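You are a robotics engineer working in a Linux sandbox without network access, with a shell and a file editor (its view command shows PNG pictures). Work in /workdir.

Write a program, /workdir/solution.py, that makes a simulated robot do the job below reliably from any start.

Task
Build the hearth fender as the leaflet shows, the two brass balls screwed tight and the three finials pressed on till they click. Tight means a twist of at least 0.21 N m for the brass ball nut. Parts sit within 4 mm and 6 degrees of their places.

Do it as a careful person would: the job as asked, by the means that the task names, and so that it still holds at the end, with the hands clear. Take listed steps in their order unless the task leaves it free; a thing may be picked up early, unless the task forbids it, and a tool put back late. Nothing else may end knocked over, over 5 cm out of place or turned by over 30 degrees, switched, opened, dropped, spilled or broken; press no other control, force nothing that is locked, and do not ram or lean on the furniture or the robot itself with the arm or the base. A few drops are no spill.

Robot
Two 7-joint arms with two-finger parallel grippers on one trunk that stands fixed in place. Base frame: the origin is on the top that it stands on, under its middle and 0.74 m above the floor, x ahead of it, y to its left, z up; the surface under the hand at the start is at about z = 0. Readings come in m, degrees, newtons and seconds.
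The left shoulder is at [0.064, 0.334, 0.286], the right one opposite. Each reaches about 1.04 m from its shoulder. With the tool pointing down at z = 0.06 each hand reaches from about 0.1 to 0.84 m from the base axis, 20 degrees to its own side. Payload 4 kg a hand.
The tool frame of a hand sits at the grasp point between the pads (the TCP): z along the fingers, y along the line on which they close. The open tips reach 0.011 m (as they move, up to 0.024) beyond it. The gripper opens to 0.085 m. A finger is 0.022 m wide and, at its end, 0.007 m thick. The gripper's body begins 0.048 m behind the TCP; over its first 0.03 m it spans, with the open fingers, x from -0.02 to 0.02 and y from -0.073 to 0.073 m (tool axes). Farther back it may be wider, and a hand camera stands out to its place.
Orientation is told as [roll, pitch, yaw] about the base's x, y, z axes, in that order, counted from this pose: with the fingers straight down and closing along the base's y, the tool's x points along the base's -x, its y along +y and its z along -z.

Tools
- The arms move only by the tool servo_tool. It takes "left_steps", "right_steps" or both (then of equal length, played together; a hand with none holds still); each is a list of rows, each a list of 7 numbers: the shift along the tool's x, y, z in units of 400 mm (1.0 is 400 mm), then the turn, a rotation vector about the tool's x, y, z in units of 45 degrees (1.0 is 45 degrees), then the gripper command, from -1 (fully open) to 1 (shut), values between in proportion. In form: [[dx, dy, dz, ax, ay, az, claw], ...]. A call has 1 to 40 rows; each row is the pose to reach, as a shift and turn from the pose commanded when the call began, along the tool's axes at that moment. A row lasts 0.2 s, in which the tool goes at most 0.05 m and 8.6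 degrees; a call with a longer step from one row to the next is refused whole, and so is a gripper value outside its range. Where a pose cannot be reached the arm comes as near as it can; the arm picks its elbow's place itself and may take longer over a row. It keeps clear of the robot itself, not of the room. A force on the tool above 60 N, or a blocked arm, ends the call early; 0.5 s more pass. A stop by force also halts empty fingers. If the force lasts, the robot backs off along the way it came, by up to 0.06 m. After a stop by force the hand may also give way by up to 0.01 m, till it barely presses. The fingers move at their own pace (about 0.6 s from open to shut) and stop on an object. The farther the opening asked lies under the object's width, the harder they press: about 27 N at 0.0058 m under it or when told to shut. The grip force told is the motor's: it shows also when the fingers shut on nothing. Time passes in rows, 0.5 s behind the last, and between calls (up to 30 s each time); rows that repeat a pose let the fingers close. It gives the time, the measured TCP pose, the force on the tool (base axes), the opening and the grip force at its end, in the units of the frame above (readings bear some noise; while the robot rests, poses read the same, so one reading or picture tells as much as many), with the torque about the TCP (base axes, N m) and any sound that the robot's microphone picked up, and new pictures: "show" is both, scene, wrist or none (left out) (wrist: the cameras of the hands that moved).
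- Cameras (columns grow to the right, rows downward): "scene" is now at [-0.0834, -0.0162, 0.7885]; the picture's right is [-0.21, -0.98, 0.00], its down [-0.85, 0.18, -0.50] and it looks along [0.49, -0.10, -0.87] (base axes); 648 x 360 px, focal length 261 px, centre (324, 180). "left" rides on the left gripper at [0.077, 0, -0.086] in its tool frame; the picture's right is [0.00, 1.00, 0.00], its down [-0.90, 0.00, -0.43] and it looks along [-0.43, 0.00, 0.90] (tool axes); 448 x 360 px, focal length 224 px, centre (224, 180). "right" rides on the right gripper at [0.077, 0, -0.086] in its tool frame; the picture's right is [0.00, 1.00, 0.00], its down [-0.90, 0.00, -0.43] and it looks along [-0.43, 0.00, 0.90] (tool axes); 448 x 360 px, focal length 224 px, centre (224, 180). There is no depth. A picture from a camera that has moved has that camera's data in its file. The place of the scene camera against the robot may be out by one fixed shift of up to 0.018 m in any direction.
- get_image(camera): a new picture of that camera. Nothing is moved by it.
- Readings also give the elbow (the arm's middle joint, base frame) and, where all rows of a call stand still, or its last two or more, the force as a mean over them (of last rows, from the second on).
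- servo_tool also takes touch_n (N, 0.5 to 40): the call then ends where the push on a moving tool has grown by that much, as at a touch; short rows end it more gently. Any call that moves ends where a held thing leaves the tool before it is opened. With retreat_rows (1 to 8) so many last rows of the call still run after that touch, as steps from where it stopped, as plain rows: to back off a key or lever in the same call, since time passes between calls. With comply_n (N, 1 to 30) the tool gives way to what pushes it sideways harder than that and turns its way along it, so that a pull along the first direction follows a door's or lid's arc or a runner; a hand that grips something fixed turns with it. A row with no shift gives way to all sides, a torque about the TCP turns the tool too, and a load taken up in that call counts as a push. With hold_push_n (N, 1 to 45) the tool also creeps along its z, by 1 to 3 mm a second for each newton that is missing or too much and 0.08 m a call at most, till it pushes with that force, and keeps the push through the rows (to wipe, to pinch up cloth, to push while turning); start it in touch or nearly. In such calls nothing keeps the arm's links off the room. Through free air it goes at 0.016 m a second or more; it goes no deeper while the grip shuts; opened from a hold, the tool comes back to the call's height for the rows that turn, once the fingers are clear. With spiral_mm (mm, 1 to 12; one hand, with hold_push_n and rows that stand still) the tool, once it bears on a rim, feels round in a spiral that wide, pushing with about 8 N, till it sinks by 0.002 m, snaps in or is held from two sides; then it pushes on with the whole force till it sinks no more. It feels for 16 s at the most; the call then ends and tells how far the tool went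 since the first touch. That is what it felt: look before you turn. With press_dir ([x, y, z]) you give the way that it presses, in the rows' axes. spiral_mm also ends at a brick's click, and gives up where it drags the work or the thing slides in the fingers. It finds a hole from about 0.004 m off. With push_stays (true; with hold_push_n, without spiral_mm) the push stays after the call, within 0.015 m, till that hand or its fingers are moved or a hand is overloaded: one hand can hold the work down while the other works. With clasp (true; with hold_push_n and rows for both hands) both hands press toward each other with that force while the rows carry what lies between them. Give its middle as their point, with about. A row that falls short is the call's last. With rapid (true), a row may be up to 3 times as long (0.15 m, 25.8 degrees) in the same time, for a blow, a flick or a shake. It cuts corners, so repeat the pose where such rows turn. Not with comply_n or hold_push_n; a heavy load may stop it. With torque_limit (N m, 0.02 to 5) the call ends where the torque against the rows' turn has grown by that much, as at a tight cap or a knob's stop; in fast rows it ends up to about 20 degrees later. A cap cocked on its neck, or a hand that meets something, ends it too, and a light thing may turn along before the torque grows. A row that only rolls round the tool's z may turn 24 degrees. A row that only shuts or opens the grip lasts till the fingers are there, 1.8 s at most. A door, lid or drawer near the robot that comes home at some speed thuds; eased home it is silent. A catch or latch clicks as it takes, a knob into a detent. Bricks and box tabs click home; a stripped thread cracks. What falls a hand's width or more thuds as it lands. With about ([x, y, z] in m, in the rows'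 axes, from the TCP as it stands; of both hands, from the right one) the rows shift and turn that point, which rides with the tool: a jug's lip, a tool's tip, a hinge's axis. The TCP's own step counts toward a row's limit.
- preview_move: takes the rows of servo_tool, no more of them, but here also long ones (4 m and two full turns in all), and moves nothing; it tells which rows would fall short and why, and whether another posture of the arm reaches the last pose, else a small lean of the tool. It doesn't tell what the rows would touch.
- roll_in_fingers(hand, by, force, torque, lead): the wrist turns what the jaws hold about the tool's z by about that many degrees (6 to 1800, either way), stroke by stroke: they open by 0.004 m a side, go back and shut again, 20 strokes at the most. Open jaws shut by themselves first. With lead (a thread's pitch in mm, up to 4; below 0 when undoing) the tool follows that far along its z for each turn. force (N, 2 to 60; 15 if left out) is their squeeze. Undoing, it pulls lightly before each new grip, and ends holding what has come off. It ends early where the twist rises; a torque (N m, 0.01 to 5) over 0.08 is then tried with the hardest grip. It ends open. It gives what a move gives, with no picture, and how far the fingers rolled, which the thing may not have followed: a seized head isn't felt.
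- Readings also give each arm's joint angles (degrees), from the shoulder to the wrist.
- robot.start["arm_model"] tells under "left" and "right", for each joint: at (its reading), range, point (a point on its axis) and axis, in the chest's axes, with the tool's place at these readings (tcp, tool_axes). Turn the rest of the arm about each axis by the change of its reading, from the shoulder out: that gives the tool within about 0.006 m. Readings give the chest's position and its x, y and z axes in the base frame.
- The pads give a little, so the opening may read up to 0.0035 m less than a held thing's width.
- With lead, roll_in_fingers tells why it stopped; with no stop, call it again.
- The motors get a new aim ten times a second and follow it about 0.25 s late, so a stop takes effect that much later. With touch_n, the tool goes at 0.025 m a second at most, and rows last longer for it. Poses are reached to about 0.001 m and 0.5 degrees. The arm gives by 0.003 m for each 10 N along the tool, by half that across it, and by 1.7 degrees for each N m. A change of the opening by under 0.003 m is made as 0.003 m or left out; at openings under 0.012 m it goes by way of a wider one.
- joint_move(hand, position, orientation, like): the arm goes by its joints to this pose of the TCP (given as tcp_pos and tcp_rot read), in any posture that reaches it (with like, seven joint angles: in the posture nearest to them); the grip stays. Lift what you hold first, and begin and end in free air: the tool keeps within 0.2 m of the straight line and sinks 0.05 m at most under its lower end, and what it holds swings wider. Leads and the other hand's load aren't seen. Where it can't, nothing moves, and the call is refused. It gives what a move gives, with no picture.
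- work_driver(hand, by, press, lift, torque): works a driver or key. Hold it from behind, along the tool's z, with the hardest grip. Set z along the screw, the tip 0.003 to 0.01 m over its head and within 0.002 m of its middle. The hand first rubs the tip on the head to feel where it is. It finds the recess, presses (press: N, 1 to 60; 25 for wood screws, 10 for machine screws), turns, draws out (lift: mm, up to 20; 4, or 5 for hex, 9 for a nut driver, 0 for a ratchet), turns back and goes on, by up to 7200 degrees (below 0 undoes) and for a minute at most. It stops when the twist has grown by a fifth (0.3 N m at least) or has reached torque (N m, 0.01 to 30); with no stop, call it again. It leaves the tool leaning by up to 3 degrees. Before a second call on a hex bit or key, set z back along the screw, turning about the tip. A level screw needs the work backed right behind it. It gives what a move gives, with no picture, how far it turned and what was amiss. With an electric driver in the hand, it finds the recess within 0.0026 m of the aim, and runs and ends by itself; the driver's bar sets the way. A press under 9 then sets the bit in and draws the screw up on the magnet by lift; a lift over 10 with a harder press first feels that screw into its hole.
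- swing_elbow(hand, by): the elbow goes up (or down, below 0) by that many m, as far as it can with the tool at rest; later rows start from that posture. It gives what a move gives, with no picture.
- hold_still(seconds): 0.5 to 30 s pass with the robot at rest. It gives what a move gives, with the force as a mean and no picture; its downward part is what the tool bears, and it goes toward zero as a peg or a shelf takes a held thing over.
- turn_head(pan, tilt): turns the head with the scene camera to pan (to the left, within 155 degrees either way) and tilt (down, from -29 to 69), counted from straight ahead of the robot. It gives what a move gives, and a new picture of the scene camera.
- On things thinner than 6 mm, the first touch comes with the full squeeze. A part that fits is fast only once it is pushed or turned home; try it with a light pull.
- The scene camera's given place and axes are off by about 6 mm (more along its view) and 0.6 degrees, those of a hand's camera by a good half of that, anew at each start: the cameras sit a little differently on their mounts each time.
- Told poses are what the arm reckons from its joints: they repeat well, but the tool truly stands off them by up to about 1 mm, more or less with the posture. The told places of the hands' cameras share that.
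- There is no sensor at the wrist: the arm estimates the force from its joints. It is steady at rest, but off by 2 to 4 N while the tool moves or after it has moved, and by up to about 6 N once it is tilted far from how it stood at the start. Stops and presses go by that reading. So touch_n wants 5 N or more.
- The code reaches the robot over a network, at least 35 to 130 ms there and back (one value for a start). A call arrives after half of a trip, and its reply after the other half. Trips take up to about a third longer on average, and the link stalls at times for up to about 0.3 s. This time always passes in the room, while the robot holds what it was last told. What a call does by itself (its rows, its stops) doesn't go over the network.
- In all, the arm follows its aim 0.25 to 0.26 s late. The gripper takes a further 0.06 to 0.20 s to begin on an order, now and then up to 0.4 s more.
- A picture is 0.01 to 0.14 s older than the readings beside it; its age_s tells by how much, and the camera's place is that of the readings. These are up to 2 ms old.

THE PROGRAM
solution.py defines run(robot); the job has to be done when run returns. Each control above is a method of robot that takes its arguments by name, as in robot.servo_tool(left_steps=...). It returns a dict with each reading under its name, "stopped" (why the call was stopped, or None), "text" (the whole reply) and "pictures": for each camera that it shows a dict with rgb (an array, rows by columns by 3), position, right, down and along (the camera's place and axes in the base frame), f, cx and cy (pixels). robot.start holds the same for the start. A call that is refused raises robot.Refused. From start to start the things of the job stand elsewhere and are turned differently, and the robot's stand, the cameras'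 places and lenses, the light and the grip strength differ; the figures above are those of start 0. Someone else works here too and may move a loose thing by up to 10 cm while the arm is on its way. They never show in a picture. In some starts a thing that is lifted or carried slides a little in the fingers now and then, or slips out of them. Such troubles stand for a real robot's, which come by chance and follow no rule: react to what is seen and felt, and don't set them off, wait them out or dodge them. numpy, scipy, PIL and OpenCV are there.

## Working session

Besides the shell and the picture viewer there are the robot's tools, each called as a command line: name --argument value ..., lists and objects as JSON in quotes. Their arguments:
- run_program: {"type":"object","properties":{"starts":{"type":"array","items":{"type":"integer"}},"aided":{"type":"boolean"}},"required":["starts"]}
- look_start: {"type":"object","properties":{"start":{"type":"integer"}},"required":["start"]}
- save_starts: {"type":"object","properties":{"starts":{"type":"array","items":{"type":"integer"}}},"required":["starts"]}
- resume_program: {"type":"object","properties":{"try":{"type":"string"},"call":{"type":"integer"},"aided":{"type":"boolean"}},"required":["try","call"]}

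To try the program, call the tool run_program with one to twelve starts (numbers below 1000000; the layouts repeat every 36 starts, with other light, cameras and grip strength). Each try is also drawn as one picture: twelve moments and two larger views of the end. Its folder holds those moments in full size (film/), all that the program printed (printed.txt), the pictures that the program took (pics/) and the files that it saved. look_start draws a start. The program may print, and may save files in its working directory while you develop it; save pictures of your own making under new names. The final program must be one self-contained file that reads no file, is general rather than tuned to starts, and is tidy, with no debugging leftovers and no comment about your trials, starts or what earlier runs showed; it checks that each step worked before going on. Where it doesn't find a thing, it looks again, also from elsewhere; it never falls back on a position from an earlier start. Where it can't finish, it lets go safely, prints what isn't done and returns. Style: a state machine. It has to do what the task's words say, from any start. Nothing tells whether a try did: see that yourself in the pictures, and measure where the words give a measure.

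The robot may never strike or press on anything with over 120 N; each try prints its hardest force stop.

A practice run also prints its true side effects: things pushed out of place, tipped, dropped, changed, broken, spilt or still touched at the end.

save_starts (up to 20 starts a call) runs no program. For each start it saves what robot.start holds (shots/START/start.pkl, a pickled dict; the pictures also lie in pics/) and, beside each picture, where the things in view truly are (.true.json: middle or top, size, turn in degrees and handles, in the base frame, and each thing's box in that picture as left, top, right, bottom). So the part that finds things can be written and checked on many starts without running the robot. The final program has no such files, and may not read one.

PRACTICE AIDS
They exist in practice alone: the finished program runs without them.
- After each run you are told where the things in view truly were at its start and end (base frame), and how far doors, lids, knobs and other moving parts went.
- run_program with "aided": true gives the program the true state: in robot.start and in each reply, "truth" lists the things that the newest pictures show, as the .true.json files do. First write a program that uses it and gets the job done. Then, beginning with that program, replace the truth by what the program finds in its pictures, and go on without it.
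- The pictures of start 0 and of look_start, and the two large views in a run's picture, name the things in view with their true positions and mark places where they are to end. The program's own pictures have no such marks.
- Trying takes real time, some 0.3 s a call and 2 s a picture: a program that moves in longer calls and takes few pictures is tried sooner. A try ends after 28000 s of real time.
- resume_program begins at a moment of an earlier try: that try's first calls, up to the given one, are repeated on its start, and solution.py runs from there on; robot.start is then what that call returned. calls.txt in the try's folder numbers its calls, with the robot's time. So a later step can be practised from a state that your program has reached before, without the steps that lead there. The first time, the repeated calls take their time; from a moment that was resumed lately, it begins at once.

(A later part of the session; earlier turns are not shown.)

```bash
cd /workdir && cat src/g_sight.py src/h_job.py
```

```text
# ----------------------------------------------------------------------------- looking

SKYLINE = Thing(Shape("all that may stand on the bench", None, [box((-1000, 1500), (-1500, 1500), (0, 265))]), np.eye(4))
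SURVEY_HEIGHT, NEAR = 0.44, 0.25
IN_HAND = {"flat": freedom(3, 0.4, 3, 0.4, 4, 0.5), "round": freedom(2, 0.4, 2, 2, 4, 2)}


class Sight:
    """Takes the cameras where they are needed, and keeps the scene up to date by their pictures."""

    def __init__(self, link, arms):
        self.link, self.arms, self.scene = link, arms, None
        self.out, self.sweeps = set(arms), 0

    def park(self, arm, things=None):
        if arm in self.out:
            room = Room(arm, self.scene.things if things is None else things, self.scene, arm.other.q)
            if not arm.travel([PARKED], room):
                raise Setback(f"the {arm.side} arm finds no way up")
            self.out.discard(arm)

    def go(self, arm, postures, things):
        """Move one arm, with the other one parked. Tells whether there was a way."""
        self.park(arm.other, things)
        self.out.add(arm)
        return arm.travel(postures, Room(arm, things, self.scene))

    def picture(self, arm, hidden=()):
        data = self.link.ask("get_image", camera=arm.side)["pictures"][arm.side]
        robot = arm.in_own_picture() + arm.other.body(arm.other.q) + [Thing(MAST, np.eye(4))]
        return Picture(data, arm.camera, robot + list(hidden), self.scene.bench)

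    def find_bench(self):
        camera, pictures = Camera(), []
        robot = [Thing(MAST, np.eye(4))] + [part for arm in self.arms for part in arm.body(arm.q)]
        for pan in (-35, 25):
            pictures.append(Picture(self.link.call("turn_head", pan=pan, tilt=58)["pictures"]["scene"], camera, robot))
            camera.learn(pictures[-1])
        self.scene = Scene(Bench(pictures))

    def views(self, arms, target, count, distance=NEAR, high=False, taken=()):
        """Pictures of a point from different sides, or from above all things; the arm that is out goes first."""
        things, pictures = [SKYLINE] if high else self.scene.things, []
        for _ in range(count):
            poses = [picture.pose for picture in (*taken, *pictures)]
            options = [(cost + 2 * (arm not in self.out), k, arm, q) for arm in arms for k, (cost, q) in enumerate(
                viewpoints(arm, Room(arm, things, self.scene), target, distance, poses, high))]
            for _, _, arm, q in sorted(options, key=lambda option: option[0])[:6]:
                if arm.load is None:
                    arm.set_fingers(FULL_GAP)
                if self.go(arm, [q], things):
                    pictures.append(self.picture(arm, [arm.held] if arm.load else []))
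                    break
        return pictures

    def sweep(self):
        """Pictures of all of the bench that is in reach; each sweep takes them from other places."""
        bench, pictures = self.scene.bench, []
        offset = 0.618 * self.sweeps % 1
        rows = np.linspace(bench.low[1] + 0.2, bench.high[1] - 0.2, 3) + 0.1 * ((offset + 0.5) % 1 - 0.5)
        columns = np.arange(bench.low[0] + 0.15 - 0.12 * offset, bench.high[0] - 0.05, 0.25)
        points = [np.array([u, v]) @ bench.axes for k, u in enumerate(columns) for v in rows[::(-1) ** k]]
        points = [p for p in points if p[0] > -0.02 and np.hypot(p[0] - 0.1, p[1] * 1.15) < 0.93]
        self.sweeps += 1
        for arm in sorted(self.arms, key=lambda arm: arm not in self.out):
            for point in (p for p in points if (p[1] > 0) == (arm.side == "left")):
                for picture in self.views([arm], point, 1, SURVEY_HEIGHT, high=True):
                    arm.camera.learn(picture)
                    pictures.append(picture)
        return pictures

    def calibrate(self, pictures, near):
        """Learn how the hands' cameras sit, from views of the base."""
        base, chosen = self.scene.base, []
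        for arm in sorted(self.arms, key=lambda arm: arm not in self.out):
            views = best_views(base, [p for p in pictures if p.camera is arm.camera], 4)
            views = [p for p in views if p.shows(p.project(carry(base.pose, BASE.vertices))).mean() > 0.7]
            fresh = (self.views([arm], base.middle, 4) if near
                     else self.views([arm], base.middle, 2 - len(views), SURVEY_HEIGHT, True, views))
            for picture in fresh:
                arm.camera.learn(picture)
            pictures += fresh
            chosen += views + fresh
        adjust([base], chosen, ON_BENCH, (5 if near else 12) * MM, self.scene.without(base),
               cameras=[arm.camera for arm in self.arms])
        for picture in pictures:
            picture.develop()
        self.scene.put_fender(base.pose)

    def survey(self):
        """Look over the whole bench, and closer at all that is in doubt."""
        scene, pictures = self.scene, self.sweep()
        first = not scene.of(BASE)
        if first:
            scene.search([BASE], pictures)
            if not scene.of(BASE):
                return
            self.calibrate(pictures, near=False)
        else:
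            self.find_fender(pictures)
            scene.review(pictures)
        scene.search([*FIXTURES, *PARTS], pictures)
        scene.clutter = Clutter(pictures, scene.things)
        if first:
            self.calibrate(pictures, near=True)
        for rack in scene.of(RACK) if scene.loose(*BARS) or any(map(scene.missing, BARS)) else ():
            pictures += self.views(self.arms, rack.middle + 0.08 * EZ, 2, 0.3)
        inspected = []
        for _ in range(3):
            fresh = [part for part in scene.loose() if part not in inspected and scene.in_doubt(part)]
            if inspected and not fresh:
                break
            for part in fresh:
                pictures += self.views(self.arms, part.middle, 3 if part.shape in BARS else 2)
            scene.review(pictures)
            scene.search(PARTS, pictures)
            inspected += fresh + [scene.base]
        scene.clutter = Clutter(pictures, scene.things)

    def look_around(self, place):
        """Bring the scene up to date around a place."""
        scene = self.scene
        place = place * (1, 1, 0)
        pictures = self.views(self.arms, place + 0.02 * EZ, 3, 0.33)
        if pictures:
            self.find_fender(pictures)
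            scene.review(pictures)
            scene.search([RACK, RING_BLOCK, *PARTS], pictures, place - 0.25, place + 0.25)
            scene.clutter.carve(pictures)
            scene.clutter.leave_out(scene.things)

    def find_fender(self, pictures):
        """Follow the base if it has been moved."""
        scene = self.scene
        base, before = scene.base, scene.base.pose
        views = best_views(base, pictures, 4)
        if agreement(base, views, scene.things)[1] < 0.7:
            return
        if examine(base, views, scene.things, [ON_BENCH]) < SURE:
            others = scene.without(base, *scene.mounted)
            field = Field("iron", pictures, others, scene.bench, base.middle - 0.2, base.middle + 0.2)
            found = max([base] + discover(BASE, 1, field, pictures, others, scene.doubt), key=lambda t: t.score)
            base.pose = found.pose if found.score > SURE / 2 else before
        scene.put_fender(base.pose @ turn(EZ, 180 * (base.pose[:3, 0] @ before[:3, 0] < 0)))

    def check_fender(self, slots):
        """Look at some slots from several sides, and give up the parts that do not sit in them."""
        scene = self.scene
        middle = np.mean([slot.part.middle for slot in slots], 0)
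        pictures = self.views(self.arms, middle, 3, NEAR if len(slots) == 1 else 0.3)
        if not pictures:
            return True
        self.find_fender(pictures)
        astray = [slot for slot in slots if not scene.sits(slot, pictures)]
        for slot in astray:
            part, slot.part = slot.part, None
            if examine(part, pictures, scene.things, [ANY_WAY]) < SURE / 2:
                scene.things.remove(part)
        return not astray

    def watch_load(self, arm, picture):
        """Fit the pose of the part in the fingers, which may have slid."""
        held, tool, results = arm.held, arm.tool, []
        start, play = held.pose, IN_HAND["round" if held.shape in (NUT, FINIAL) else "flat"]
        pinch = tool @ shift(z=0.012)
        for slide, swing in itertools.product((0, 7, 15), (0, 9, -9)):
            held.pose = shift(z=-slide * MM) @ pinch @ turn(EY, swing) @ inverse(pinch) @ start
            adjust([held], [picture], play, 2.5 * MM, self.scene.things, pinch)
            worth = support([held], picture, self.scene.things)[0]
            results.append((worth - 0.08 * bool(results), -len(results), held.pose))
            if results[0][0] > 0.6:
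                break
        held.score, _, held.pose = max(results)
        arm.load.pose = inverse(tool) @ held.pose
        return held.score

    def watch_fender(self, arm, picture, guides):
        """Fit the fender by the parts that guide the one in the fingers. Tells whether it is still there."""
        scene = self.scene
        start, others = guides[0].pose, scene.without(*guides) + [arm.held]
        base = scene.base.pose
        adjust(guides, [picture], freedom(3, 3, 0.3, 0.2, 0.2, 1.5), 3 * MM, others)
        worth, points = support(guides, picture, others)
        scene.put_fender(guides[0].pose @ inverse(start) @ base if worth > 0.35 else base)
        return worth > 0.3 or points < 60
# ----------------------------------------------------------------------------- the state machine

MOST_SETBACKS, MOST_STATES = 30, 600
HOME = {POST: 15, TWISTED: 15, KNUCKLED: 15, CHANNEL: 4, BRASS: 4, RING: 3.5, NUT: 10.5, FINIAL: 6}     # mm over the seat
PECKS = [(0, 0, 0), (0, 0, 0), (1, 0, 0), (-1, 0, 0), (0, 1, 0), (0, -1, 0), (0, 0, 0.5), (0, 0, -0.5)]  # mm, mm, degrees
TWIST, PITCH_MM = 0.4, 1.25


class Job:
    """Each state does one thing, checks it, and returns the state that comes next."""

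    def __init__(self, robot):
        self.link = Link(robot)
        left, right = self.arms = Arm(self.link, "left"), Arm(self.link, "right")
        left.other, right.other = right, left
        self.sight = Sight(self.link, self.arms)
        self.move = self.put = self.twin = None
        self.failed = []            # reaches that did not work: (arm, tool pose)
        self.fruitless = 0          # surveys since the last part went in
        self.trouble = None         # where to look after a setback

    @property
    def scene(self):
        return self.sight.scene

    def run(self):
        state, setbacks = self.begin, 0
        for _ in range(MOST_STATES):
            try:
                state = state()
            except (Setback, self.link.refused) as setback:
                print(f"Setback: {setback}")
                setbacks += 1
                state = self.recover if self.scene and self.scene.of(BASE) else self.begin
            if state is None or setbacks > MOST_SETBACKS:
                break
        self.finish()

    # ---- finding things and choosing a move

    def begin(self):
        for arm in self.arms:
            self.sight.park(arm, [SKYLINE])
        self.sight.find_bench()
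        return self.survey

    def survey(self):
        self.fruitless += 1
        if self.fruitless > 4:
            return None
        self.failed.clear()
        self.sight.survey()
        if not self.scene.of(BASE):
            return self.survey
        x, y, _ = self.scene.base.middle
        self.link.call("turn_head", pan=float(np.degrees(np.arctan2(y, x + 0.1))), tilt=60)
        return self.choose

    def choose(self):
        """Find the next move of the leaflet's first unfinished step."""
        scene = self.scene
        open_slots = [slot for slot in scene.slots if slot.part is None]
        if not open_slots:
            return self.inspect
        slots = [slot for slot in open_slots if slot.step == open_slots[0].step]
        if any(slot.part for slot in scene.slots if slot.step > slots[0].step):
            return None
        if scene.loose(slots[0].shape):
            for margin in (3 * MM, 0.5 * MM):
                self.move = next(self.moves(slots, margin), None)
                if self.move:
                    return self.approach
        return self.survey

    def moves(self, slots, margin):
        """Moves that bring the job on: straight into a slot, to a better grip, or clearing the way."""
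        scene = self.scene

        def planner(part):
            return Planner(scene, self.arms, part, self.failed, margin)

        def out_of_the_way(parts):
            return filter(None, (planner(part).by_regrip(None) for part in parts if not scene.stands_in_rack(part)))

        for slot in slots:
            yield from out_of_the_way(blockers(Thing(slot.shape, scene.seat(slot)), slot.rise, scene.loose(), None))
            planners = [planner(part) for part in scene.loose(slot.shape)]
            free = [p for p in planners if not blockers(p.part, 0.05, scene.loose(), p.part)]
            yield from sorted(filter(None, (p.direct(slot) for p in free)), key=lambda move: move.cost)
            yield from filter(None, (p.by_regrip(slot) for p in free))
        for part in scene.loose(*(slot.shape for slot in slots)):
            outline = Obstacles([part])
            gaps = {other: outline.clearance(carry(other.pose[None], other.shape.spheres[:, :3]),
                                             other.shape.spheres[:, 3])[0]
                    for other in scene.loose() if other is not part}
            yield from out_of_the_way(sorted((other for other in gaps if gaps[other] < 0.035), key=gaps.get))

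    # ---- taking a part

    def approach(self):
        """Go before the part, and see from there whether it still lies as planned."""
        scene, move = self.scene, self.move
        arm, part, planned = move.arm, move.part, move.part.pose
        self.trouble = part.middle
        arm.set_fingers(move.pick.opening)
        if not (self.sight.go(arm, move.pick.postures, scene.things) and arm.glide(move.pick.poses[0], rest=1)
                and arm.can_glide(*move.pick.poses[1:])):
            self.failed.append((arm, move.pick.poses[1]))
            return self.choose
        picture = self.sight.picture(arm)
        play = freedom(4, 4, 0.3, 0.4, 0.4, 2) if scene.stands_in_rack(part) else ON_BENCH
        examine(part, [picture], scene.things, [play], 4 * MM)
        if support([part], picture, scene.things)[0] < 0.35:
            part.pose = planned
            raise Setback(f"the {part.shape.name} is not where it was")
        moved = np.linalg.norm(part.middle - carry(planned, part.shape.middle))
        return self.choose if moved > 4 * MM or apart(part.pose, planned)[1] > 7 else self.grip

    def grip(self):
        move = self.move
        arm, part, width = move.arm, move.part, move.hold.width
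        tool = off_the_bench(part.pose @ move.grip, width)
        arm.glide(tool @ shift(z=-0.045))
        arm.glide(tool, 0.005, rest=1, touch_n=10)
        if apart(arm.tool, tool)[0] > 3 * MM:
            self.failed.append((arm, tool))
            raise Setback(f"the fingers met something at the {part.shape.name}")
        if apart(arm.tool, tool)[0] > 0.7 * MM:
            arm.glide(tool, rest=1)
        offset = (inverse(arm.tool) @ tool)[:3, 3] * (1, 0, 1)
        arm.set_fingers(0)
        if not -4 * MM < arm.gap - width < 6 * MM:
            raise Setback(f"the fingers did not shut on the {part.shape.name}")
        arm.load = Thing(part.shape, shift(*offset) @ inverse(tool) @ part.pose)
        self.scene.things.remove(part)
        return self.lift

    def lift(self):
        move, arm = self.move, self.move.arm
        rise = move.pick.poses[2][2, 3] - move.pick.poses[1][2, 3]
        came_free = arm.glide(shift(z=rise) @ arm.tool, 0.005, rest=1, touch_n=18)
        self.check_grip()
        if not came_free:
            raise Setback(f"the {move.part.shape.name} does not come free")
        self.sight.watch_load(arm, self.sight.picture(arm))
        return self.bring

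    def check_grip(self):
        arm = self.move.arm
        if arm.gap < self.move.hold.width - 5 * MM:
            raise Setback(f"the {arm.load.shape.name} has slipped out")

    # ---- putting it in its place

    def bring(self):
        """Take the part over its goal, planning for the way in which it really sits in the fingers."""
        move, arm = self.move, self.move.arm
        for margin in (3 * MM, 0.5 * MM):
            planner = Planner(self.scene, [arm], arm.held, self.failed, margin)
            station = planner.seat(move.slot) if move.slot else planner.station(move.goal, False)
            found = station.leaving(arm, inverse(arm.load.pose), move.hold.width, 8)
            if found:
                break
        else:
            return self.put_aside
        _, self.put, self.twin = found
        move.goal = station.pose
        arrived = self.sight.go(arm, self.put.postures, self.scene.things) and arm.glide(self.put.poses[0], rest=1)
        self.check_grip()
        if not (arrived and arm.can_glide(*self.put.poses[1:])):
            self.failed.append((arm, self.put.poses[1]))
            return self.bring
        self.trouble = move.goal[:3, 3]
        return self.align if move.slot else self.set_down

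    def put_aside(self):
        """Choose a free place on the bench for the part in the fingers."""
        move, arm = self.move, self.move.arm
        planner = Planner(self.scene, [arm], arm.held, self.failed, MM)
        for at in itertools.chain.from_iterable(planner.resting_places(any_way=True)):
            if planner.station(at, False).leaving(arm, inverse(arm.load.pose), move.hold.width, 8):
                move.goal, move.slot = at, None
                return self.bring
        return None

    def over(self, height, peck=(0, 0, 0)):
        """The tool pose that holds the part so high over its goal."""
        move = self.move
        goal = self.scene.seat(move.slot) if move.slot else move.goal
        aside = self.scene.base.pose[:3, :2] @ peck[:2] * MM
        nudged = shift(*goal[:3, 3] + aside + height * EZ) @ turn(EZ, peck[2]) @ pose(goal[:3, :3])
        return nudged @ self.twin @ inverse(move.arm.load.pose)

    def height(self):
        """How far the part is over its goal."""
        return self.move.arm.tool[2, 3] - self.over(0)[2, 3]

    def look_down(self):
        """Fit the part in the fingers and the fender under it in one picture. Tells whether the plan still holds."""
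        scene, arm, planned = self.scene, self.move.arm, self.over(0)
        picture = self.sight.picture(arm)
        self.sight.watch_load(arm, picture)
        guides = [scene.base] if self.move.slot.shape in BARS else scene.mounted
        if not self.sight.watch_fender(arm, picture, guides):
            self.sight.find_fender(self.sight.views([arm], scene.base.middle, 3, 0.36))
            return False
        return np.less(apart(planned, self.over(0)), (0.01, 8)).all()

    def align(self):
        slot, arm = self.move.slot, self.move.arm
        if not self.look_down():
            return self.bring
        if slot.rise - slot.entry > 0.05:
            arm.glide(self.over(slot.rise))
            came_down = arm.glide(self.over(slot.entry + 0.012), rest=1, touch_n=10)
            self.check_grip()
            if not (came_down and self.look_down()):
                return self.withdraw
        return self.insert

    def insert(self):
        """Lower the part till it touches; where it stays high, feel for the way in, or try a little aside."""
        slot, arm = self.move.slot, self.move.arm
        home = HOME[slot.shape] * MM
        for attempt, peck in enumerate(PECKS if slot.shape in RAILS else PECKS[:3]):
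            if attempt:
                arm.glide(shift(z=slot.entry + 0.012 - self.height()) @ arm.tool, 0.005, rest=1, touch_n=25)
                self.check_grip()
                if not self.look_down():
                    return self.withdraw
            arm.glide(self.over(self.height(), peck))
            if arm.glide(self.over(slot.entry + 3 * MM, peck), 0.004, rest=1, touch_n=8):
                arm.glide(self.over(slot.entry + MM, peck), touch_n=8)
                arm.glide(self.over(-6 * MM, peck), 0.003, touch_n=8)
            if home < self.height() < slot.entry - 4 * MM:
                arm.press(14)
            if self.height() > home and slot.shape not in (*RAILS, RING):
                arm.press(10, 3, spiral_mm=4)
            self.check_grip()
            if self.height() < home:
                return {NUT: self.screw, FINIAL: self.click}.get(slot.shape, self.release)
        raise Setback(f"the {slot.shape.name} does not go in")

    def withdraw(self):
        arm = self.move.arm
        arm.glide(shift(z=self.move.slot.rise - self.height()) @ arm.tool, touch_n=25)
        self.check_grip()
        return self.bring

    def screw(self):
        """Turn the nut down till the twist rises."""
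        arm = self.move.arm
        for _ in range(6):
            reply = self.link.call("roll_in_fingers", hand=arm.side, by=1080, force=30, torque=TWIST, lead=PITCH_MM)
            if "torque asked" in reply["text"] or self.height() < -4 * MM:
                break
        if "torque asked" not in reply["text"] or self.height() > 3 * MM:
            arm.set_fingers(0)
            raise Setback("the nut does not come tight on the rail")
        return self.release

    def click(self):
        """Press the finial on, harder and harder till it clicks."""
        self.link.sounds = ""
        for force in (18, 26, 34, 42):
            self.move.arm.press(force, 6)
            if "snap" in self.link.sounds or "click" in self.link.sounds:
                return self.release
        raise Setback("the finial does not click")

    def set_down(self):
        arm = self.move.arm
        planned = self.over(0)
        self.sight.watch_load(arm, self.sight.picture(arm))
        if not np.less(apart(planned, self.over(0)), (0.01, 8)).all():
            return self.bring
        arm.glide(self.over(self.height()))
        arm.glide(self.over(-0.5 * MM), 0.004, rest=1, touch_n=7)
        self.check_grip()
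        return self.release

    def release(self):
        scene, move, arm = self.scene, self.move, self.move.arm
        move.part.pose = move.goal @ self.twin
        arm.set_fingers(max(self.put.opening, arm.gap))
        arm.load = None
        if move.slot:
            scene.mount(move.slot, move.part)
        else:
            scene.things.append(move.part)
        if not arm.glide(arm.tool @ shift(z=-APPROACH), 0.01, rest=1, touch_n=15):
            raise Setback("the hand does not come clear")
        return self.verify

    def verify(self):
        """See that the part has stayed where it was let go."""
        scene, move = self.scene, self.move
        part, picture = move.part, self.sight.picture(move.arm)
        if not move.slot:
            if examine(part, [picture], scene.things, [ON_BENCH]) < SURE:
                self.sight.look_around(part.middle)
        elif scene.sits(move.slot, [picture]) or self.sight.check_fender([move.slot]):
            print(f"Step {move.slot.step}: a {part.shape.name} is in place")
            self.fruitless = 0
            self.failed.clear()
        else:
            raise Setback(f"the {part.shape.name} does not sit in its place")
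        return self.choose

    def inspect(self):
        return None if self.sight.check_fender(self.scene.slots) else self.choose

    # ---- when things go wrong

    def recover(self):
        """Get the hand clear, set aside what it still holds, and look at the place of the trouble."""
        for arm in self.sight.out:
            if arm.load and arm.gap > self.move.hold.width - 5 * MM:
                rise = self.move.slot.rise - self.height() if self.move.slot and self.twin is not None else 0.03
                if arm.glide(shift(z=max(rise, 0.01)) @ arm.tool, 0.005, touch_n=25):
                    return self.put_aside
            if arm.load:
                self.trouble, arm.load = arm.tool[:3, 3], None
            arm.set_fingers(arm.gap + 0.01)
            arm.glide(arm.tool @ shift(z=-0.06 * (arm.tool[2, 3] < 0.3)), touch_n=15)
        if self.trouble is not None:
            self.sight.look_around(self.trouble)
        return self.choose

    def finish(self):
        """Lay down what a hand still holds, take the arms away, and tell what is left undone."""
        for arm in self.arms:
            try:
                if arm.load:
                    arm.glide(shift(z=-arm.tool[2, 3]) @ arm.tool, 0.005, touch_n=8)
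                    arm.set_fingers(arm.gap + 0.012)
                    arm.load = None
                    arm.glide(arm.tool @ shift(z=-APPROACH), touch_n=15)
                self.sight.park(arm, None if self.scene else [SKYLINE])
            except (Setback, self.link.refused) as setback:
                print(f"Setback: {setback}")
        undone = [slot for slot in (self.scene.slots if self.scene else fender_slots()) if slot.part is None]
        print("Not done: " + ", ".join(f"{slot.shape.name} (step {slot.step})" for slot in undone) if undone
              else "The fender is built.")


def run(robot):
    Job(robot).run()
```

```bash
cd /workdir && cat dev/rec.py dev/x_rec.py dev/build.py dev/truth.py dev/mont.py dev/data.py dev/fake.py
```

```text
"""Development wrapper: records every call, logs states and fits, saves overlays."""
import pickle,time,os,sys,traceback,gzip,json
import numpy as np, cv2
def wrap(G,robot,**opt):
    log=open('log.txt','w'); rec=open('rec.pkl','wb'); n=[0]; t0=time.time()
    def L(*a): print(*a,file=log,flush=True)
    def r3(v,k=4): return np.round(np.asarray(v,float),k).tolist()
    pickle.dump(robot.start,rec)
    Link=G['Link']; ask=Link.ask; state={}
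    def ask2(self,control,**k):
        n[0]+=1
        try: r=ask(self,control,**k)
        except self.refused as e:
            L('  #%d'%n[0],control,'REFUSED',str(e)[:200]); pickle.dump((control,k,str(e)),rec); raise
        pickle.dump((control,k,dict(r)),rec); rec.flush()
        if r.get('truth'): state['truth']=r['truth']
        side=k.get('hand') or k.get('camera') or ('left' if 'left_steps' in k else 'right')
        ex=' / '.join(l for l in r['text'].split('\n') if not l.startswith(('left','right','time','chest','head','picture')))
        ex=ex.replace('the force on the tool changed by as much as was asked','TOUCH').replace("; the commanded pose now lies on the row's line, as far along as the tool got",'')[:200]
        if control=='get_image': L('  #%d pic'%n[0],side)
        elif side+'_tcp_pos' in r and control!='turn_head':
            L('  #%d'%n[0],control[:5],side[0],'t%.0f'%r['time'],r[side+'_tcp_pos'],r[side+'_tcp_rot'],'F',r[side+'_contact_force'],'g',r[side+'_finger_gap'],{a:b for a,b in k.items() if a in('touch_n','hold_push_n','spiral_mm')} or '',ex)
        elif 'fall short' in r['text']: L('  #%d'%n[0],control,ex)
        return r
    Link.ask=ask2
    Pic=G['Picture']; init=Pic.__init__
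    def init2(self,*a,**k): init(self,*a,**k); self.n=n[0]
    Pic.__init__=init2
    os.makedirs('ov',exist_ok=True)
    def overlay(tag,p,things,others):
        im=cv2.resize(np.uint8(255*(p.rgb/255)**0.7),None,fx=2,fy=2,interpolation=cv2.INTER_CUBIC)
        for t in things:
            o=G['Outline'](t,p,G['Obstacles']([x for x in (*things,*others) if x is not t]))
            for (u,v),k in zip((p.project(G['carry'](t.pose,o.points))+0.5)*2-0.5,o.outer):
                cv2.circle(im,(int(u*4),int(v*4)),2,(255,0,0) if k else (0,255,0),-1,shift=2)
        cv2.imwrite('ov/%04d_%s.jpg'%(p.n,tag),im[:,:,::-1])
    def terr(t):
        c=[np.array(x['centre']) for x in state.get('truth',[]) if t.shape.name in x['name']]
        return '' if not c else 'err '+str(r3(min((t.middle-x for x in c),key=np.linalg.norm)*1000,1))
    def desc(t): return '%s %s z%s %.2f'%(t.shape.name,r3(t.middle,3),r3(t.pose[:3,2],2),t.score)
    def delta(a,b): d=G['inverse'](a)@b; return '%s %s'%(r3(d[:3,3]*1000,1),r3(np.degrees(G['rotvec'](d[:3,:3])),1))
    Job,Sight,Scene=G['Job'],G['Sight'],G['Scene']
    def snapshot(job,name):
        s=job.scene
        if s and s.things:
            pickle.dump(dict(n=n[0],name=name,things=[(t.shape.name,t.pose,t.score) for t in s.things],slots=[s.things.index(x.part) if x.part else None for x in s.slots],
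                clutter=np.float32(s.clutter.points),bench=(s.bench.axes,s.bench.low,s.bench.high,s.bench.wall),cams={a.side:(a.camera.error,a.camera.bench_colour()) for a in job.arms},out=[a.side for a in job.sight.out]),gzip.open('snap_%04d.pkl'%n[0],'wb',1))
    for name in 'begin survey choose approach grip lift bring put_aside align insert withdraw screw click set_down release verify inspect recover'.split():
        def make(name,f):
            def g(self):
                L('==',name,'cpu %.0f real %.0f'%(time.process_time(),time.time()-t0))
                if name=='choose':
                    snapshot(self,name)
                    if opt.get('stop') and opt['stop'](self): return None
                if name=='approach': planned=self.move.part.pose
                try: r=f(self)
                except G['Setback'] as e: L('!! SETBACK',e); raise
                finally:
                    if name=='approach' and 'pic' in state:
                        t=self.move.part; p=state.pop('pic'); overlay('pre',p,[t],self.scene.things)
                        L('  pre',desc(t),'support',r3(G['support']([t],p,self.scene.things),2),'moved',delta(planned,t.pose),terr(t),r3(list(G['kind_evidence'](t,[p],self.scene.without(t,*self.scene.of(G['RACK']))).values()),2) if t.shape in G['BARS'] else '')
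                if name in('survey','recover') and self.scene:
                    for t in self.scene.things: L('   ',desc(t))
                    L('    clutter',len(self.scene.clutter.points),'cams',[delta(np.eye(4),a.camera.error) for a in self.arms])
                if name=='choose' and r==self.approach:
                    m=self.move; L('  move',desc(m.part),m.arm.side,'to',('slot %d'%self.scene.slots.index(m.slot)) if m.slot else r3(m.goal[:3,3],3),'cost %.1f'%m.cost,'grip',r3(m.grip[:3,3],3),'lean %.0f'%G['angle'](m.pick.poses[1][:3,2],[0,0,-1]),'open',m.pick.opening)
                    state.pop('pic',None)
                if name=='bring' and self.put: L('  put lean %.0f cost %.1f'%(G['angle'](self.put.poses[1][:3,2],[0,0,-1]),self.put.cost))
                if name in('insert','click','screw') and self.move.arm.load: L('  height %.1f'%(self.height()*1000))
                return r
            return g
        if hasattr(Job,name): setattr(Job,name,make(name,getattr(Job,name)))
    def patch(cls,name):
        def deco(g):
            f=getattr(cls,name); setattr(cls,name,lambda self,*a,**k:g(f,self,*a,**k))
        return deco
    @patch(Sight,'picture')
    def _(f,self,*a,**k): state['pic']=p=f(self,*a,**k); return p
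    @patch(Sight,'watch_load')
    def _(f,self,arm,p):
        a=arm.load.pose; s=f(self,arm,p); h=arm.held; overlay('load',p,[h],self.scene.things)
        L('  load %.2f'%s,'mid',r3((G['carry'](arm.load.pose,h.shape.middle)-G['carry'](a,h.shape.middle))*1000,1),'rot',r3(np.degrees(G['rotvec'](arm.load.pose[:3,:3]@a[:3,:3].T)),1),terr(h)); return s
    @patch(Sight,'watch_fender')
    def _(f,self,arm,p,guides):
        a=self.scene.base.pose; s=f(self,arm,p,guides); others=self.scene.without(*guides)+[arm.held]; overlay('fender',p,guides+[arm.held],others)
        L('  fender',s,r3(G['support'](guides,p,others),2),delta(a,self.scene.base.pose),terr(self.scene.base)); return s
    @patch(Scene,'sits')
    def _(f,self,slot,pics):
        s=f(self,slot,pics); overlay('sits',pics[0],[slot.part],self.things)
        L('  sits',self.slots.index(slot),s,[r3(G['support']([slot.part],p,self.things),2) for p in pics],terr(slot.part)); return s
    try: Job(robot).run()
    except Exception:
        L(traceback.format_exc()); print(traceback.format_exc()[-700:])
    import resource
    print('cpu %.0f real %.0f calls %d mem %d'%(time.process_time(),time.time()-t0,n[0],resource.getrusage(0).ru_maxrss/1024))
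def run(robot):
    import sys; sys.path.insert(0,'/workdir/dev')
    import rec
    rec.wrap(globals(),robot)
import glob,sys
parts=[open(f).read().rstrip()+'\n' for f in sorted(glob.glob('/workdir/src/*.py'))]
text='\n\n'.join(parts)
open('/workdir/dev/core.py','w').write(text)
for extra in sys.argv[1:]: text+='\n\n'+open(extra).read()
open('/workdir/solution.py','w').write(text)
from core import *
SH={s.name:s for s in (BASE,POST,TWISTED,KNUCKLED,CHANNEL,BRASS,RING,NUT,FINIAL,RACK,RING_BLOCK)}
def thing_of(t):
    n=t['name']; c=np.array(t['centre'],float); yaw=t['yaw']; tilt=t['tilt']
    if n=='fender leaflet':
        p=shift(c[0],c[1],0)@turn(EZ,yaw)@shift(y=-0.0965); return Thing(LEAFLET,p)
    if n not in SH:
        s=np.array(t['size'])/2/MM
        return Thing(Shape(n,None,[box((-s[0],s[0]),(-s[1],s[1]),(-s[2],s[2]))]),shift(*c)@turn(EZ,yaw))
    sh=SH[n]; R=turn(EZ,yaw)
    if sh is RING: R=R@turn(EX,90) if t['foot_top_z'][1]>0.03 else R
    elif sh is FINIAL and tilt>30: R=turn(EZ,yaw+180)@turn(EY,tilt)
    elif sh in BARS and tilt>30: R=turn(EZ,yaw-90)@turn(EY,tilt)
    return Thing(sh,shift(*c)@R@shift(*-sh.middle))
import sys,pickle,cv2,numpy as np
def load(f):
    if f.endswith('.pkl'): return pickle.load(open(f,'rb'))['rgb']
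    return cv2.imread(f)[:,:,::-1]
def mont(ims,cols,sc,out='/tmp/a.png',gamma=0.7,names=None,rot=True):
    T=[]
    for i,im in enumerate(ims):
        if rot: im=im[::-1,::-1]
        im=(255*(im/255.)**gamma).astype(np.uint8)
        im=cv2.resize(im,None,fx=sc,fy=sc,interpolation=cv2.INTER_CUBIC)
        if names: cv2.putText(im,names[i],(5,18),0,0.6,(255,255,0),2)
        T.append(im)
    h=max(t.shape[0] for t in T); w=max(t.shape[1] for t in T)
    W=np.zeros((h*((len(T)+cols-1)//cols),w*cols,3),np.uint8)
    for i,t in enumerate(T): W[i//cols*h:i//cols*h+t.shape[0],i%cols*w:i%cols*w+t.shape[1]]=t
    cv2.imwrite(out,W[:,:,::-1])
if __name__=='__main__':
    fs=sys.argv[3:]
    mont([load(f) for f in fs],int(sys.argv[1]),float(sys.argv[2]),names=[f.split('/')[-1][:-4] for f in fs])
import sys; sys.path[:0]=['/workdir/dev']
import pickle,glob
from core import *
from mont import mont
class L0:
    def __init__(s,r): s.reply=r
def load(run):
    d=pickle.load(open(glob.glob(f'/workdir/runs/00[89]_start{run}/data.pkl')[0],'rb'))
    link=L0(d['start']); A=Arm(link,'left'),Arm(link,'right'); cams={k:Camera() for k in('left','right','scene')}; pics=[]
    for s in d['shots']:
        link.reply=s['reply']
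        parts=A[0].body()+A[1].body()+[Thing(MAST,np.eye(4))]
        for a in A:
            if a.side==s['cam']: parts=[p for p in parts if not(p.shape.name=='hand' and np.allclose(p.pose,a.tool))]+[Thing(Shape('f',None,hand_shape(round(a.gap/MM)).solids[6:]+hand_shape(85).solids[:2]),a.tool)]
        if len(pics)==2: d['bench']=Bench(pics)
        p=Picture(s['pic'],cams[s['cam']],parts,d.get('bench')); p.camera.learn(p); p.name=s['cam']; pics.append(p)
    return d,pics,cams
def grey(v,lo,hi): return np.dstack([np.uint8(255*ramp(v,lo,hi))]*3)
from truth import thing_of
def overlay(p,things,sc=3,box=None,others=None,gamma=0.6):
    im=np.uint8(255*(p.rgb/255)**gamma); im=cv2.resize(im,None,fx=sc,fy=sc,interpolation=cv2.INTER_CUBIC)
    for t in things:
        o=Outline(t,p,Obstacles([x for x in (others or things) if x is not t]))
        for (u,v),k in zip((p.project(carry(t.pose,o.points))+0.5)*sc-0.5,o.outer):
            cv2.circle(im,(int(u*4),int(v*4)),3,(255,0,0) if k else (0,255,0),-1,shift=2)
    if box is not None:
        c=(p.project(box[0])+.5)*sc; im=cv2.getRectSubPix(im,(box[1],box[2]),(float(round(c[0])),float(round(c[1]))))
    return im
def views(t,pics,n=4):
    v=[]
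    for p in pics:
        if p.name=='scene': continue
        s=p.shows(p.project(carry(t.pose,t.shape.vertices))).mean()
        if s>0.6: v.append((np.linalg.norm(t.middle-p.eye)/s,len(v),p))
    return [x[2] for x in sorted(v)[:n]]
"""Kinematic stand-in for the robot, for testing planners offline."""
import pickle,numpy as np
import core
from core import *
class Fake:
    class Refused(Exception): pass
    def __init__(s,n):
        s.start=pickle.load(open(f'/workdir/shots/{n%36}/start.pkl','rb')); s.state=dict(s.start); s.state['stopped']=None; s.state['text']=''
        ch=pose(np.array(s.start["chest axes"]).T, s.start["chest position"])
        s.ch={k:Chain(s.start['arm_model'][k],ch) for k in('left','right')}; s.calls=0
    def put(s,side,q):
        t=s.ch[side].forward(q[None])[0][0]; s.state=dict(s.state)
        s.state[side+'_joint angles']=np.degrees(q).tolist(); s.state[side+'_tcp_pos']=t[:3,3].tolist()
        s.state[side+'_tcp_rot']=Rotation.from_matrix(t[:3,:3]@TOOL_DOWN).as_euler('xyz',degrees=True).tolist()
    def joint_move(s,hand,position,orientation,like):
        q=np.radians(like); s.state['time']+=1+np.abs(np.degrees(q)-s.state[hand+'_joint angles']).max()/30; s.put(hand,q); s.calls+=1; return s.state
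    def servo_tool(s,left_steps=None,right_steps=None,**k):
        for side,rows in(('left',left_steps),('right',right_steps)):
            if not rows: continue
            q=np.radians(s.state[side+'_joint angles'])[None]; t0=s.ch[side].forward(q)[0][0]
            for r in rows:
                t=t0@pose(Rotation.from_rotvec(np.array(r[3:6])*np.pi/4).as_matrix(),np.array(r[:3])*0.4)
                q,ok=s.ch[side].follow(q,t)
            s.put(side,q[0]); s.state[side+'_finger_gap']=max(0.012,(1-rows[-1][6])/2*FULL_GAP); s.state['time']+=0.5+0.2*len(rows)
        s.calls+=1; return s.state
    def roll_in_fingers(s,**k): return dict(s.state,text="twist")
    def turn_head(s,**k): return s.state
    def preview_move(s,**k): return dict(text='every row is in reach')
    def get_image(s,camera): return dict(pictures={camera:None})
```

run_program --starts '[0]' --aided true

```text
start 0: the program ran to its end; ended at 3398 s after 1645 calls; force stops 0; side effects: none; picture: runs/014_start0/film.png
truly, at the start (base frame, m): fender base middle [0.354, -0.172, 0.023], turned -91.0 degrees; collared post middle [0.272, 0.162, 0.106], turned -68.0 degrees; twisted bar middle [0.254, 0.207, 0.106], turned -68.0 degrees; knuckled bar middle [0.319, 0.31, 0.013], turned -32.0 degrees; twisted bar middle [0.308, 0.073, 0.106], turned -68.0 degrees; collared post middle [0.29, 0.118, 0.106], turned -68.0 degrees; channel rail middle [0.233, -0.183, 0.006], turned -84.0 degrees; brass rail middle [0.461, -0.224, 0.004], turned -90.0 degrees; forged ring middle [0.173, -0.366, 0.023], turned -121.0 degrees; forged ring middle [0.345, -0.652, 0.023], turned -22.0 degrees; forged ring middle [0.58, -0.498, 0.023], turned -2.0 degrees; forged ring middle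 [0.392, -0.513, 0.023], turned -112.0 degrees; bud finial middle [0.115, -0.156, 0.012], turned -26.0 degrees; bud finial middle [0.343, -0.474, 0.012], turned -44.0 degrees; brass ball nut middle [0.391, -0.551, 0.018], turned -96.0 degrees; ring block middle [0.27, -0.485, 0.008], turned -90.0 degrees
truly, at the end (base frame, m): fender base middle [0.354, -0.172, 0.023], turned -91.0 degrees; collared post middle [0.353, -0.292, 0.114], turned -91.0 degrees; twisted bar middle [0.429, 0.092, 0.026], turned 22.0 degrees; knuckled bar middle [0.354, -0.172, 0.114], turned -1.0 degrees; twisted bar middle [0.354, -0.081, 0.133], turned 179.0 degrees; collared post middle [0.355, -0.05, 0.114], turned -91.0 degrees; channel rail middle [0.233, -0.183, 0.006], turned -84.0 degrees; brass rail middle [0.461, -0.224, 0.004], turned -90.0 degrees; forged ring middle [0.173, -0.366, 0.023], turned -121.0 degrees; forged ring middle [0.345, -0.652, 0.023], turned -22.0 degrees; forged ring middle [0.58, -0.498, 0.023], turned -2.0 degrees; forged ring middle [0.392, -0.513, 0.023], turned -112.0 degrees; brass ball nut middle [0.195, -0.644, 0.018], turned 106.0 degrees; bud finial middle [0.115, -0.156, 0.012], turned -26.0 degrees; bud finial middle [0.343, -0.474, 0.012], turned -44.0 degrees; bud finial middle [0.192, -0.531, 0.012], turned -104.0 degrees
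Step 2: a collared post is in place
Step 2: a collared post is in place
Step 3: a knuckled bar is in place
Step 3: a twisted bar is in place
Setback: the twisted bar does not go in
Setback: the fingers met something at the twisted bar
Not done: twisted bar (step 3), channel rail (step 4), forged ring (step 5), forged ring (step 5), forged ring (step 5), forged ring (step 5), brass rail (step 6), brass ball nut (step 7), brass ball nut (step 7), bud finial (step 8), bud finial (step 8), bud finial (step 8)
cpu 701 real 3950 calls 1645 mem 439
```

```bash
cd /workdir/runs/014_start0 && grep -n "^==" log.txt | awk '{print $2}' | uniq -c | head -100 | tr '\n' ' ' ; echo; grep -v "^  #" log.txt | head -150 | cut -c1-220
```

```text
      1 begin       1 survey       1 choose       1 approach       1 grip       1 lift       1 bring       1 align       1 insert       1 release       1 verify       1 choose       1 approach       1 grip       1 lift       1 bring       1 align       1 insert       1 release       1 verify       1 choose       1 approach       1 grip       1 lift       1 bring       1 set_down       1 release       1 verify       1 choose       1 approach       1 grip       1 lift       1 bring       1 align       1 insert       1 release       1 verify       1 choose       1 approach       1 grip       1 lift       1 bring       1 align       1 insert       1 withdraw       1 bring       1 align       1 insert       1 release       1 verify       1 choose       1 approach       1 grip       1 lift       1 bring       1 align       1 withdraw       1 bring       1 align       1 bring       1 align       1 withdraw       1 bring       1 align       1 withdraw       1 bring       1 align       1 insert       1 recover       1 put_aside       1 bring       1 set_down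       1 release       1 verify       1 choose       1 approach       1 grip       1 recover       1 choose       1 approach       1 choose       1 approach       1 choose       1 approach       1 choose       1 approach       1 choose       1 approach       1 choose       1 approach       1 choose       1 approach       1 choose       1 approach       1 choose       1 approach       1 choose       1 approach       1 choose       1 approach 
== begin cpu 0 real 0
== survey cpu 1 real 16
    fender base [0.354, -0.172, 0.023] z[0.0, 0.0, 1.0] 0.80
    leaflet [0.609, -0.247, 0.136] z[-0.0, -0.0, 1.0] 0.99
    leaflet [0.643, 0.644, 0.132] z[0.0, -0.0, 1.0] 0.45
    bar block [0.291, 0.117, 0.02] z[0.0, 0.01, 1.0] 0.91
    ring block [0.27, -0.486, 0.008] z[0.01, 0.0, 1.0] 0.99
    channel rail [0.235, -0.183, 0.007] z[-0.14, -0.01, 0.99] 0.86
    brass rail [0.463, -0.224, 0.004] z[-0.0, 0.0, 1.0] 0.97
    knuckled bar [0.32, 0.309, 0.013] z[0.06, 0.99, -0.09] 0.98
    brass ball nut [0.195, -0.645, 0.018] z[0.0, 0.0, 1.0] 0.99
    brass ball nut [0.391, -0.552, 0.018] z[-0.0, 0.0, 1.0] 0.99
    forged ring [0.345, -0.653, 0.023] z[0.37, 0.93, -0.0] 0.97
    forged ring [0.173, -0.366, 0.023] z[0.85, -0.52, -0.0] 0.95
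    forged ring [0.581, -0.498, 0.023] z[-0.02, -1.0, 0.0] 0.98
    forged ring [0.392, -0.514, 0.023] z[0.93, -0.37, -0.0] 0.99
    bud finial [0.193, -0.532, 0.012] z[0.25, 0.97, 0.02] 0.99
    bud finial [0.345, -0.475, 0.012] z[-0.73, 0.69, 0.02] 0.99
    bud finial [0.115, -0.156, 0.012] z[-0.9, 0.44, 0.02] 0.99
    collared post [0.291, 0.118, 0.106] z[-0.0, 0.0, 1.0] 0.57
    collared post [0.274, 0.162, 0.106] z[-0.0, -0.0, 1.0] 0.56
    twisted bar [0.256, 0.207, 0.106] z[-0.0, -0.0, 1.0] 0.53
    twisted bar [0.309, 0.073, 0.106] z[-0.0, 0.0, 1.0] 0.48
    clutter 66457 cams ['[1.3, 1.3, 2.9] [0.1, -0.3, 0.3]', '[0.9, -0.6, 5.7] [-0.1, 0.2, 0.1]']
== choose cpu 64 real 302
  move collared post [0.291, 0.118, 0.106] z[-0.0, 0.0, 1.0] 0.57 right to slot 0 cost 0.4 grip [0.0, 0.0, 0.165] lean 0 open 0.036000000000000004
== approach cpu 64 real 302
  pre collared post [0.291, 0.116, 0.106] z[0.0, 0.0, 1.0] 0.68 support [0.76, 177.0] moved [-1.0, 0.9, -0.1] [0.0, -0.0, 0.4] err [1.0, -1.6, -0.3] [0.29, 0.01, 0.02]
== grip cpu 64 real 308
== lift cpu 64 real 313
  load 0.81 mid [-0.9, 0.6, 1.2] rot [-0.1, 0.9, 0.0] err [1.1, -2.0, -1.0]
== bring cpu 64 real 318
  put lean 1 cost 0.1
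== align cpu 64 real 327
  load 0.68 mid [0.8, 0.8, -0.3] rot [-0.5, 0.0, -0.1] err [1.6, -1.2, -0.8]
  fender True [0.7, 274.0] [1.4, 0.2, 0.0] [0.0, 0.0, 0.0] err [0.5, -1.5, 0.0]
  load 0.79 mid [-0.1, -0.6, -0.6] rot [0.4, -0.5, 0.0] err [1.1, -1.4, -0.4]
  fender True [0.63, 307.0] [0.5, -0.1, 0.0] [0.0, 0.0, -0.1] err [0.4, -2.0, 0.0]
== insert cpu 65 real 341
  height -0.3
== release cpu 65 real 350
== verify cpu 65 real 355
  sits 0 True [[0.53, 185.0]] err [1.1, -2.0, 0.0]
== choose cpu 65 real 356
  move collared post [0.274, 0.162, 0.106] z[-0.0, -0.0, 1.0] 0.56 right to slot 1 cost 0.6 grip [0.0, -0.0, 0.165] lean 0 open 0.036000000000000004
== approach cpu 65 real 356
  pre collared post [0.273, 0.162, 0.106] z[0.0, 0.0, 1.0] 0.57 support [0.72, 181.0] moved [0.2, 1.4, -0.1] [0.4, 0.1, 0.4] err [0.8, 0.1, -0.4] [0.26, 0.01, 0.04]
== grip cpu 65 real 369
== lift cpu 65 real 374
  load 0.85 mid [-2.3, -0.7, 2.1] rot [-0.0, 1.5, -0.0] err [0.2, 1.9, -2.6]
== bring cpu 65 real 380
  put lean 1 cost 0.1
== align cpu 65 real 388
  load 0.73 mid [1.3, 0.6, -0.9] rot [-0.4, -0.5, -0.1] err [0.3, 0.8, -1.3]
  fender True [0.69, 269.0] [-3.0, -0.3, 0.0] [0.0, 0.0, 0.2] err [0.2, 1.0, 0.0]
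  load 0.83 mid [-0.5, -0.6, 0.5] rot [0.4, 0.8, -0.1] err [0.1, 1.1, -2.2]
  fender True [0.62, 298.0] [-0.6, 0.3, 0.0] [0.0, 0.0, -0.1] err [0.5, 1.6, 0.0]
== insert cpu 65 real 399
  height -2.0
== release cpu 65 real 406
== verify cpu 65 real 411
  sits 1 True [[0.63, 192.0]] err [0.1, 1.6, 0.0]
== choose cpu 65 real 411
  move knuckled bar [0.32, 0.309, 0.013] z[0.06, 0.99, -0.09] 0.98 left to [0.45, -0.098, 0.022] cost 7.0 grip [-0.013, -0.0, 0.045] lean 20 open 0.036000000000000004
== approach cpu 69 real 415
  pre knuckled bar [0.32, 0.31, 0.013] z[0.06, 0.99, -0.09] 0.81 support [0.81, 317.0] moved [0.0, -0.4, 0.9] [-0.2, 0.0, -0.1] err [1.0, 0.3, -0.2] [-0.07, 0.0, 0.04]
== grip cpu 69 real 426
== lift cpu 69 real 430
  load 0.79 mid [-0.1, 0.3, 0.1] rot [0.0, 0.4, 0.1] err [1.0, -0.3, -0.1]
== bring cpu 69 real 434
  put lean 21 cost 0.9
== set_down cpu 69 real 440
  load 0.78 mid [-0.3, -0.1, 0.5] rot [-0.0, -0.3, -0.2] err [1.4, -1.0, -0.5]
== release cpu 69 real 445
== verify cpu 69 real 448
== choose cpu 69 real 449
  move knuckled bar [0.451, -0.001, 0.012] z[0.0, 1.0, -0.09] 0.84 left to slot 2 cost 5.3 grip [-0.015, -0.0, 0.124] lean 50 open 0.036000000000000004
== approach cpu 70 real 450
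  pre knuckled bar [0.451, -0.003, 0.012] z[0.0, 1.0, -0.09] 0.95 support [0.74, 205.0] moved [0.0, -0.6, -2.2] [-0.0, 0.0, 0.0] err [2.4, -3.9, -0.5] [-0.02, 0.0, 0.06]
== grip cpu 70 real 456
== lift cpu 70 real 459
  load 0.64 mid [0.4, 0.7, -1.4] rot [-0.1, -0.8, 0.2] err [2.3, -2.0, 0.4]
== bring cpu 71 real 463
  put lean 46 cost 0.7
== align cpu 71 real 475
  load 0.59 mid [-1.7, -0.4, 2.8] rot [-0.4, -0.5, -0.7] err [0.4, -0.7, -6.7]
  fender True [0.69, 72.0] [0.7, -0.5, 0.0] [0.0, 0.0, -0.0] err [0.1, 0.9, 0.0]
  load 0.73 mid [-0.0, -0.4, -5.1] rot [-0.0, -1.3, -0.1] err [-2.8, 0.6, -3.9]
  fender True [0.65, 340.0] [-0.8, -0.0, 0.0] [0.0, 0.0, 0.0] err [0.1, 1.7, 0.0]
== insert cpu 71 real 487
  height -4.8
== release cpu 71 real 509
== verify cpu 71 real 513
  sits 2 False [[0.63, 266.0]] err [0.1, 1.7, 0.5]
  sits 2 True [[0.75, 188.0], [0.49, 186.0], [0.45, 213.0]] err [0.6, -0.8, 0.5]
== choose cpu 73 real 530
  move twisted bar [0.309, 0.073, 0.106] z[-0.0, 0.0, 1.0] 0.48 right to slot 3 cost 0.3 grip [0.0, 0.0, 0.165] lean 0 open 0.036000000000000004
== approach cpu 74 real 530
  pre twisted bar [0.309, 0.074, 0.106] z[-0.0, -0.01, 1.0] 0.79 support [0.7, 159.0] moved [0.9, -0.1, 0.0] [-0.1, -0.3, -0.1] err [0.9, 0.7, 0.0] [-0.08, 0.0, -0.08]
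== grip cpu 74 real 539
== lift cpu 74 real 542
  load 0.69 mid [0.6, 0.2, -1.8] rot [-0.1, -0.3, 0.2] err [1.7, 0.9, 1.9]
== bring cpu 74 real 547
  put lean 0 cost 0.2
== align cpu 74 real 555
  load 0.58 mid [2.5, -1.0, 0.2] rot [0.5, 1.1, -0.2] err [1.5, -4.1, 1.6]
  fender True [0.72, 498.0] [-0.6, -0.5, 0.0] [0.0, 0.0, 0.2] err [0.0, -0.1, 0.0]
  load 0.63 mid [2.6, -0.9, -0.4] rot [-0.0, 1.3, -0.1] err [2.1, -7.0, 1.0]
  fender True [0.78, 336.0] [-1.5, 0.5, 0.0] [0.0, 0.0, -0.1] err [0.5, 1.4, 0.0]
== insert cpu 74 real 565
  load 0.52 mid [4.8, -0.9, -3.0] rot [0.5, 0.8, -0.1] err [3.2, -11.3, 2.4]
  fender True [0.74, 265.0] [-0.1, -0.3, 0.0] [0.0, 0.0, 0.1] err [0.2, 1.5, 0.0]
  load 0.56 mid [-3.2, 0.9, 14.4] rot [-0.6, -7.0, 0.2] err [1.1, -5.0, -13.5]
  fender True [0.74, 257.0] [-0.4, -0.1, 0.0] [0.0, 0.0, 0.0] err [0.2, 1.9, 0.0]
  height 25.0
== withdraw cpu 75 real 634
== bring cpu 75 real 643
  put lean 4 cost 0.1
== align cpu 75 real 646
  load 0.58 mid [4.9, 0.2, 3.9] rot [-0.3, 5.5, -0.1] err [1.3, -12.1, -16.7]
  fender True [0.72, 454.0] [2.1, -0.1, 0.0] [0.0, 0.0, 0.1] err [0.1, -0.2, 0.0]
  load 0.54 mid [-5.3, 0.0, 7.7] rot [-0.0, -6.5, -0.0] err [1.0, -5.3, -25.9]
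  fender True [0.74, 296.0] [-1.7, 0.1, 0.0] [0.0, 0.0, -0.1] err [0.2, 1.6, 0.0]
== insert cpu 76 real 658
  height 3.6
== release cpu 76 real 664
== verify cpu 76 real 667
  sits 3 True [[0.46, 102.0]] err [0.9, -27.4, -19.5]
== choose cpu 76 real 668
  move twisted bar [0.256, 0.207, 0.106] z[-0.0, -0.0, 1.0] 0.53 right to slot 4 cost 0.4 grip [0.0, 0.0, 0.165] lean 0 open 0.036000000000000004
== approach cpu 76 real 668
  pre twisted bar [0.256, 0.207, 0.106] z[-0.01, -0.0, 1.0] 0.86 support [0.67, 158.0] moved [-0.7, -0.1, 0.0] [-0.2, 0.3, 0.0] err [1.6, -0.4, -0.5] [-0.07, 0.0, -0.08]
== grip cpu 76 real 674
== lift cpu 76 real 678
  load 0.61 mid [-0.3, 0.1, -0.5] rot [-0.1, 0.4, 0.3] err [1.1, -0.2, 0.2]
== bring cpu 76 real 683
  put lean 0 cost 0.1
== align cpu 76 real 688
  load 0.64 mid [7.0, -0.7, 1.1] rot [0.2, 5.4, -0.3] err [0.9, -7.7, -1.7]
  fender True [0.71, 348.0] [1.5, -0.3, 0.0] [0.0, 0.0, -0.0] err [-0.1, 0.1, 0.0]
  load 0.63 mid [13.7, -1.7, -2.1] rot [0.9, 9.5, -0.4] err [1.5, -20.8, -1.7]
  fender True [0.65, 358.0] [-0.2, 0.4, 0.0] [0.0, 0.0, 0.1] err [0.3, 0.3, 0.0]
== withdraw cpu 76 real 699
== bring cpu 76 real 706
  put lean 15 cost 0.1
== align cpu 76 real 709
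  load 0.58 mid [-12.1, 1.0, 2.6] rot [-0.6, -8.3, 0.2] err [1.2, -8.1, -4.4]
  fender True [0.69, 459.0] [0.4, -0.4, 0.0] [0.0, 0.0, -0.1] err [-0.1, -0.1, 0.0]
== bring cpu 77 real 710
  put lean 7 cost 0.0
```

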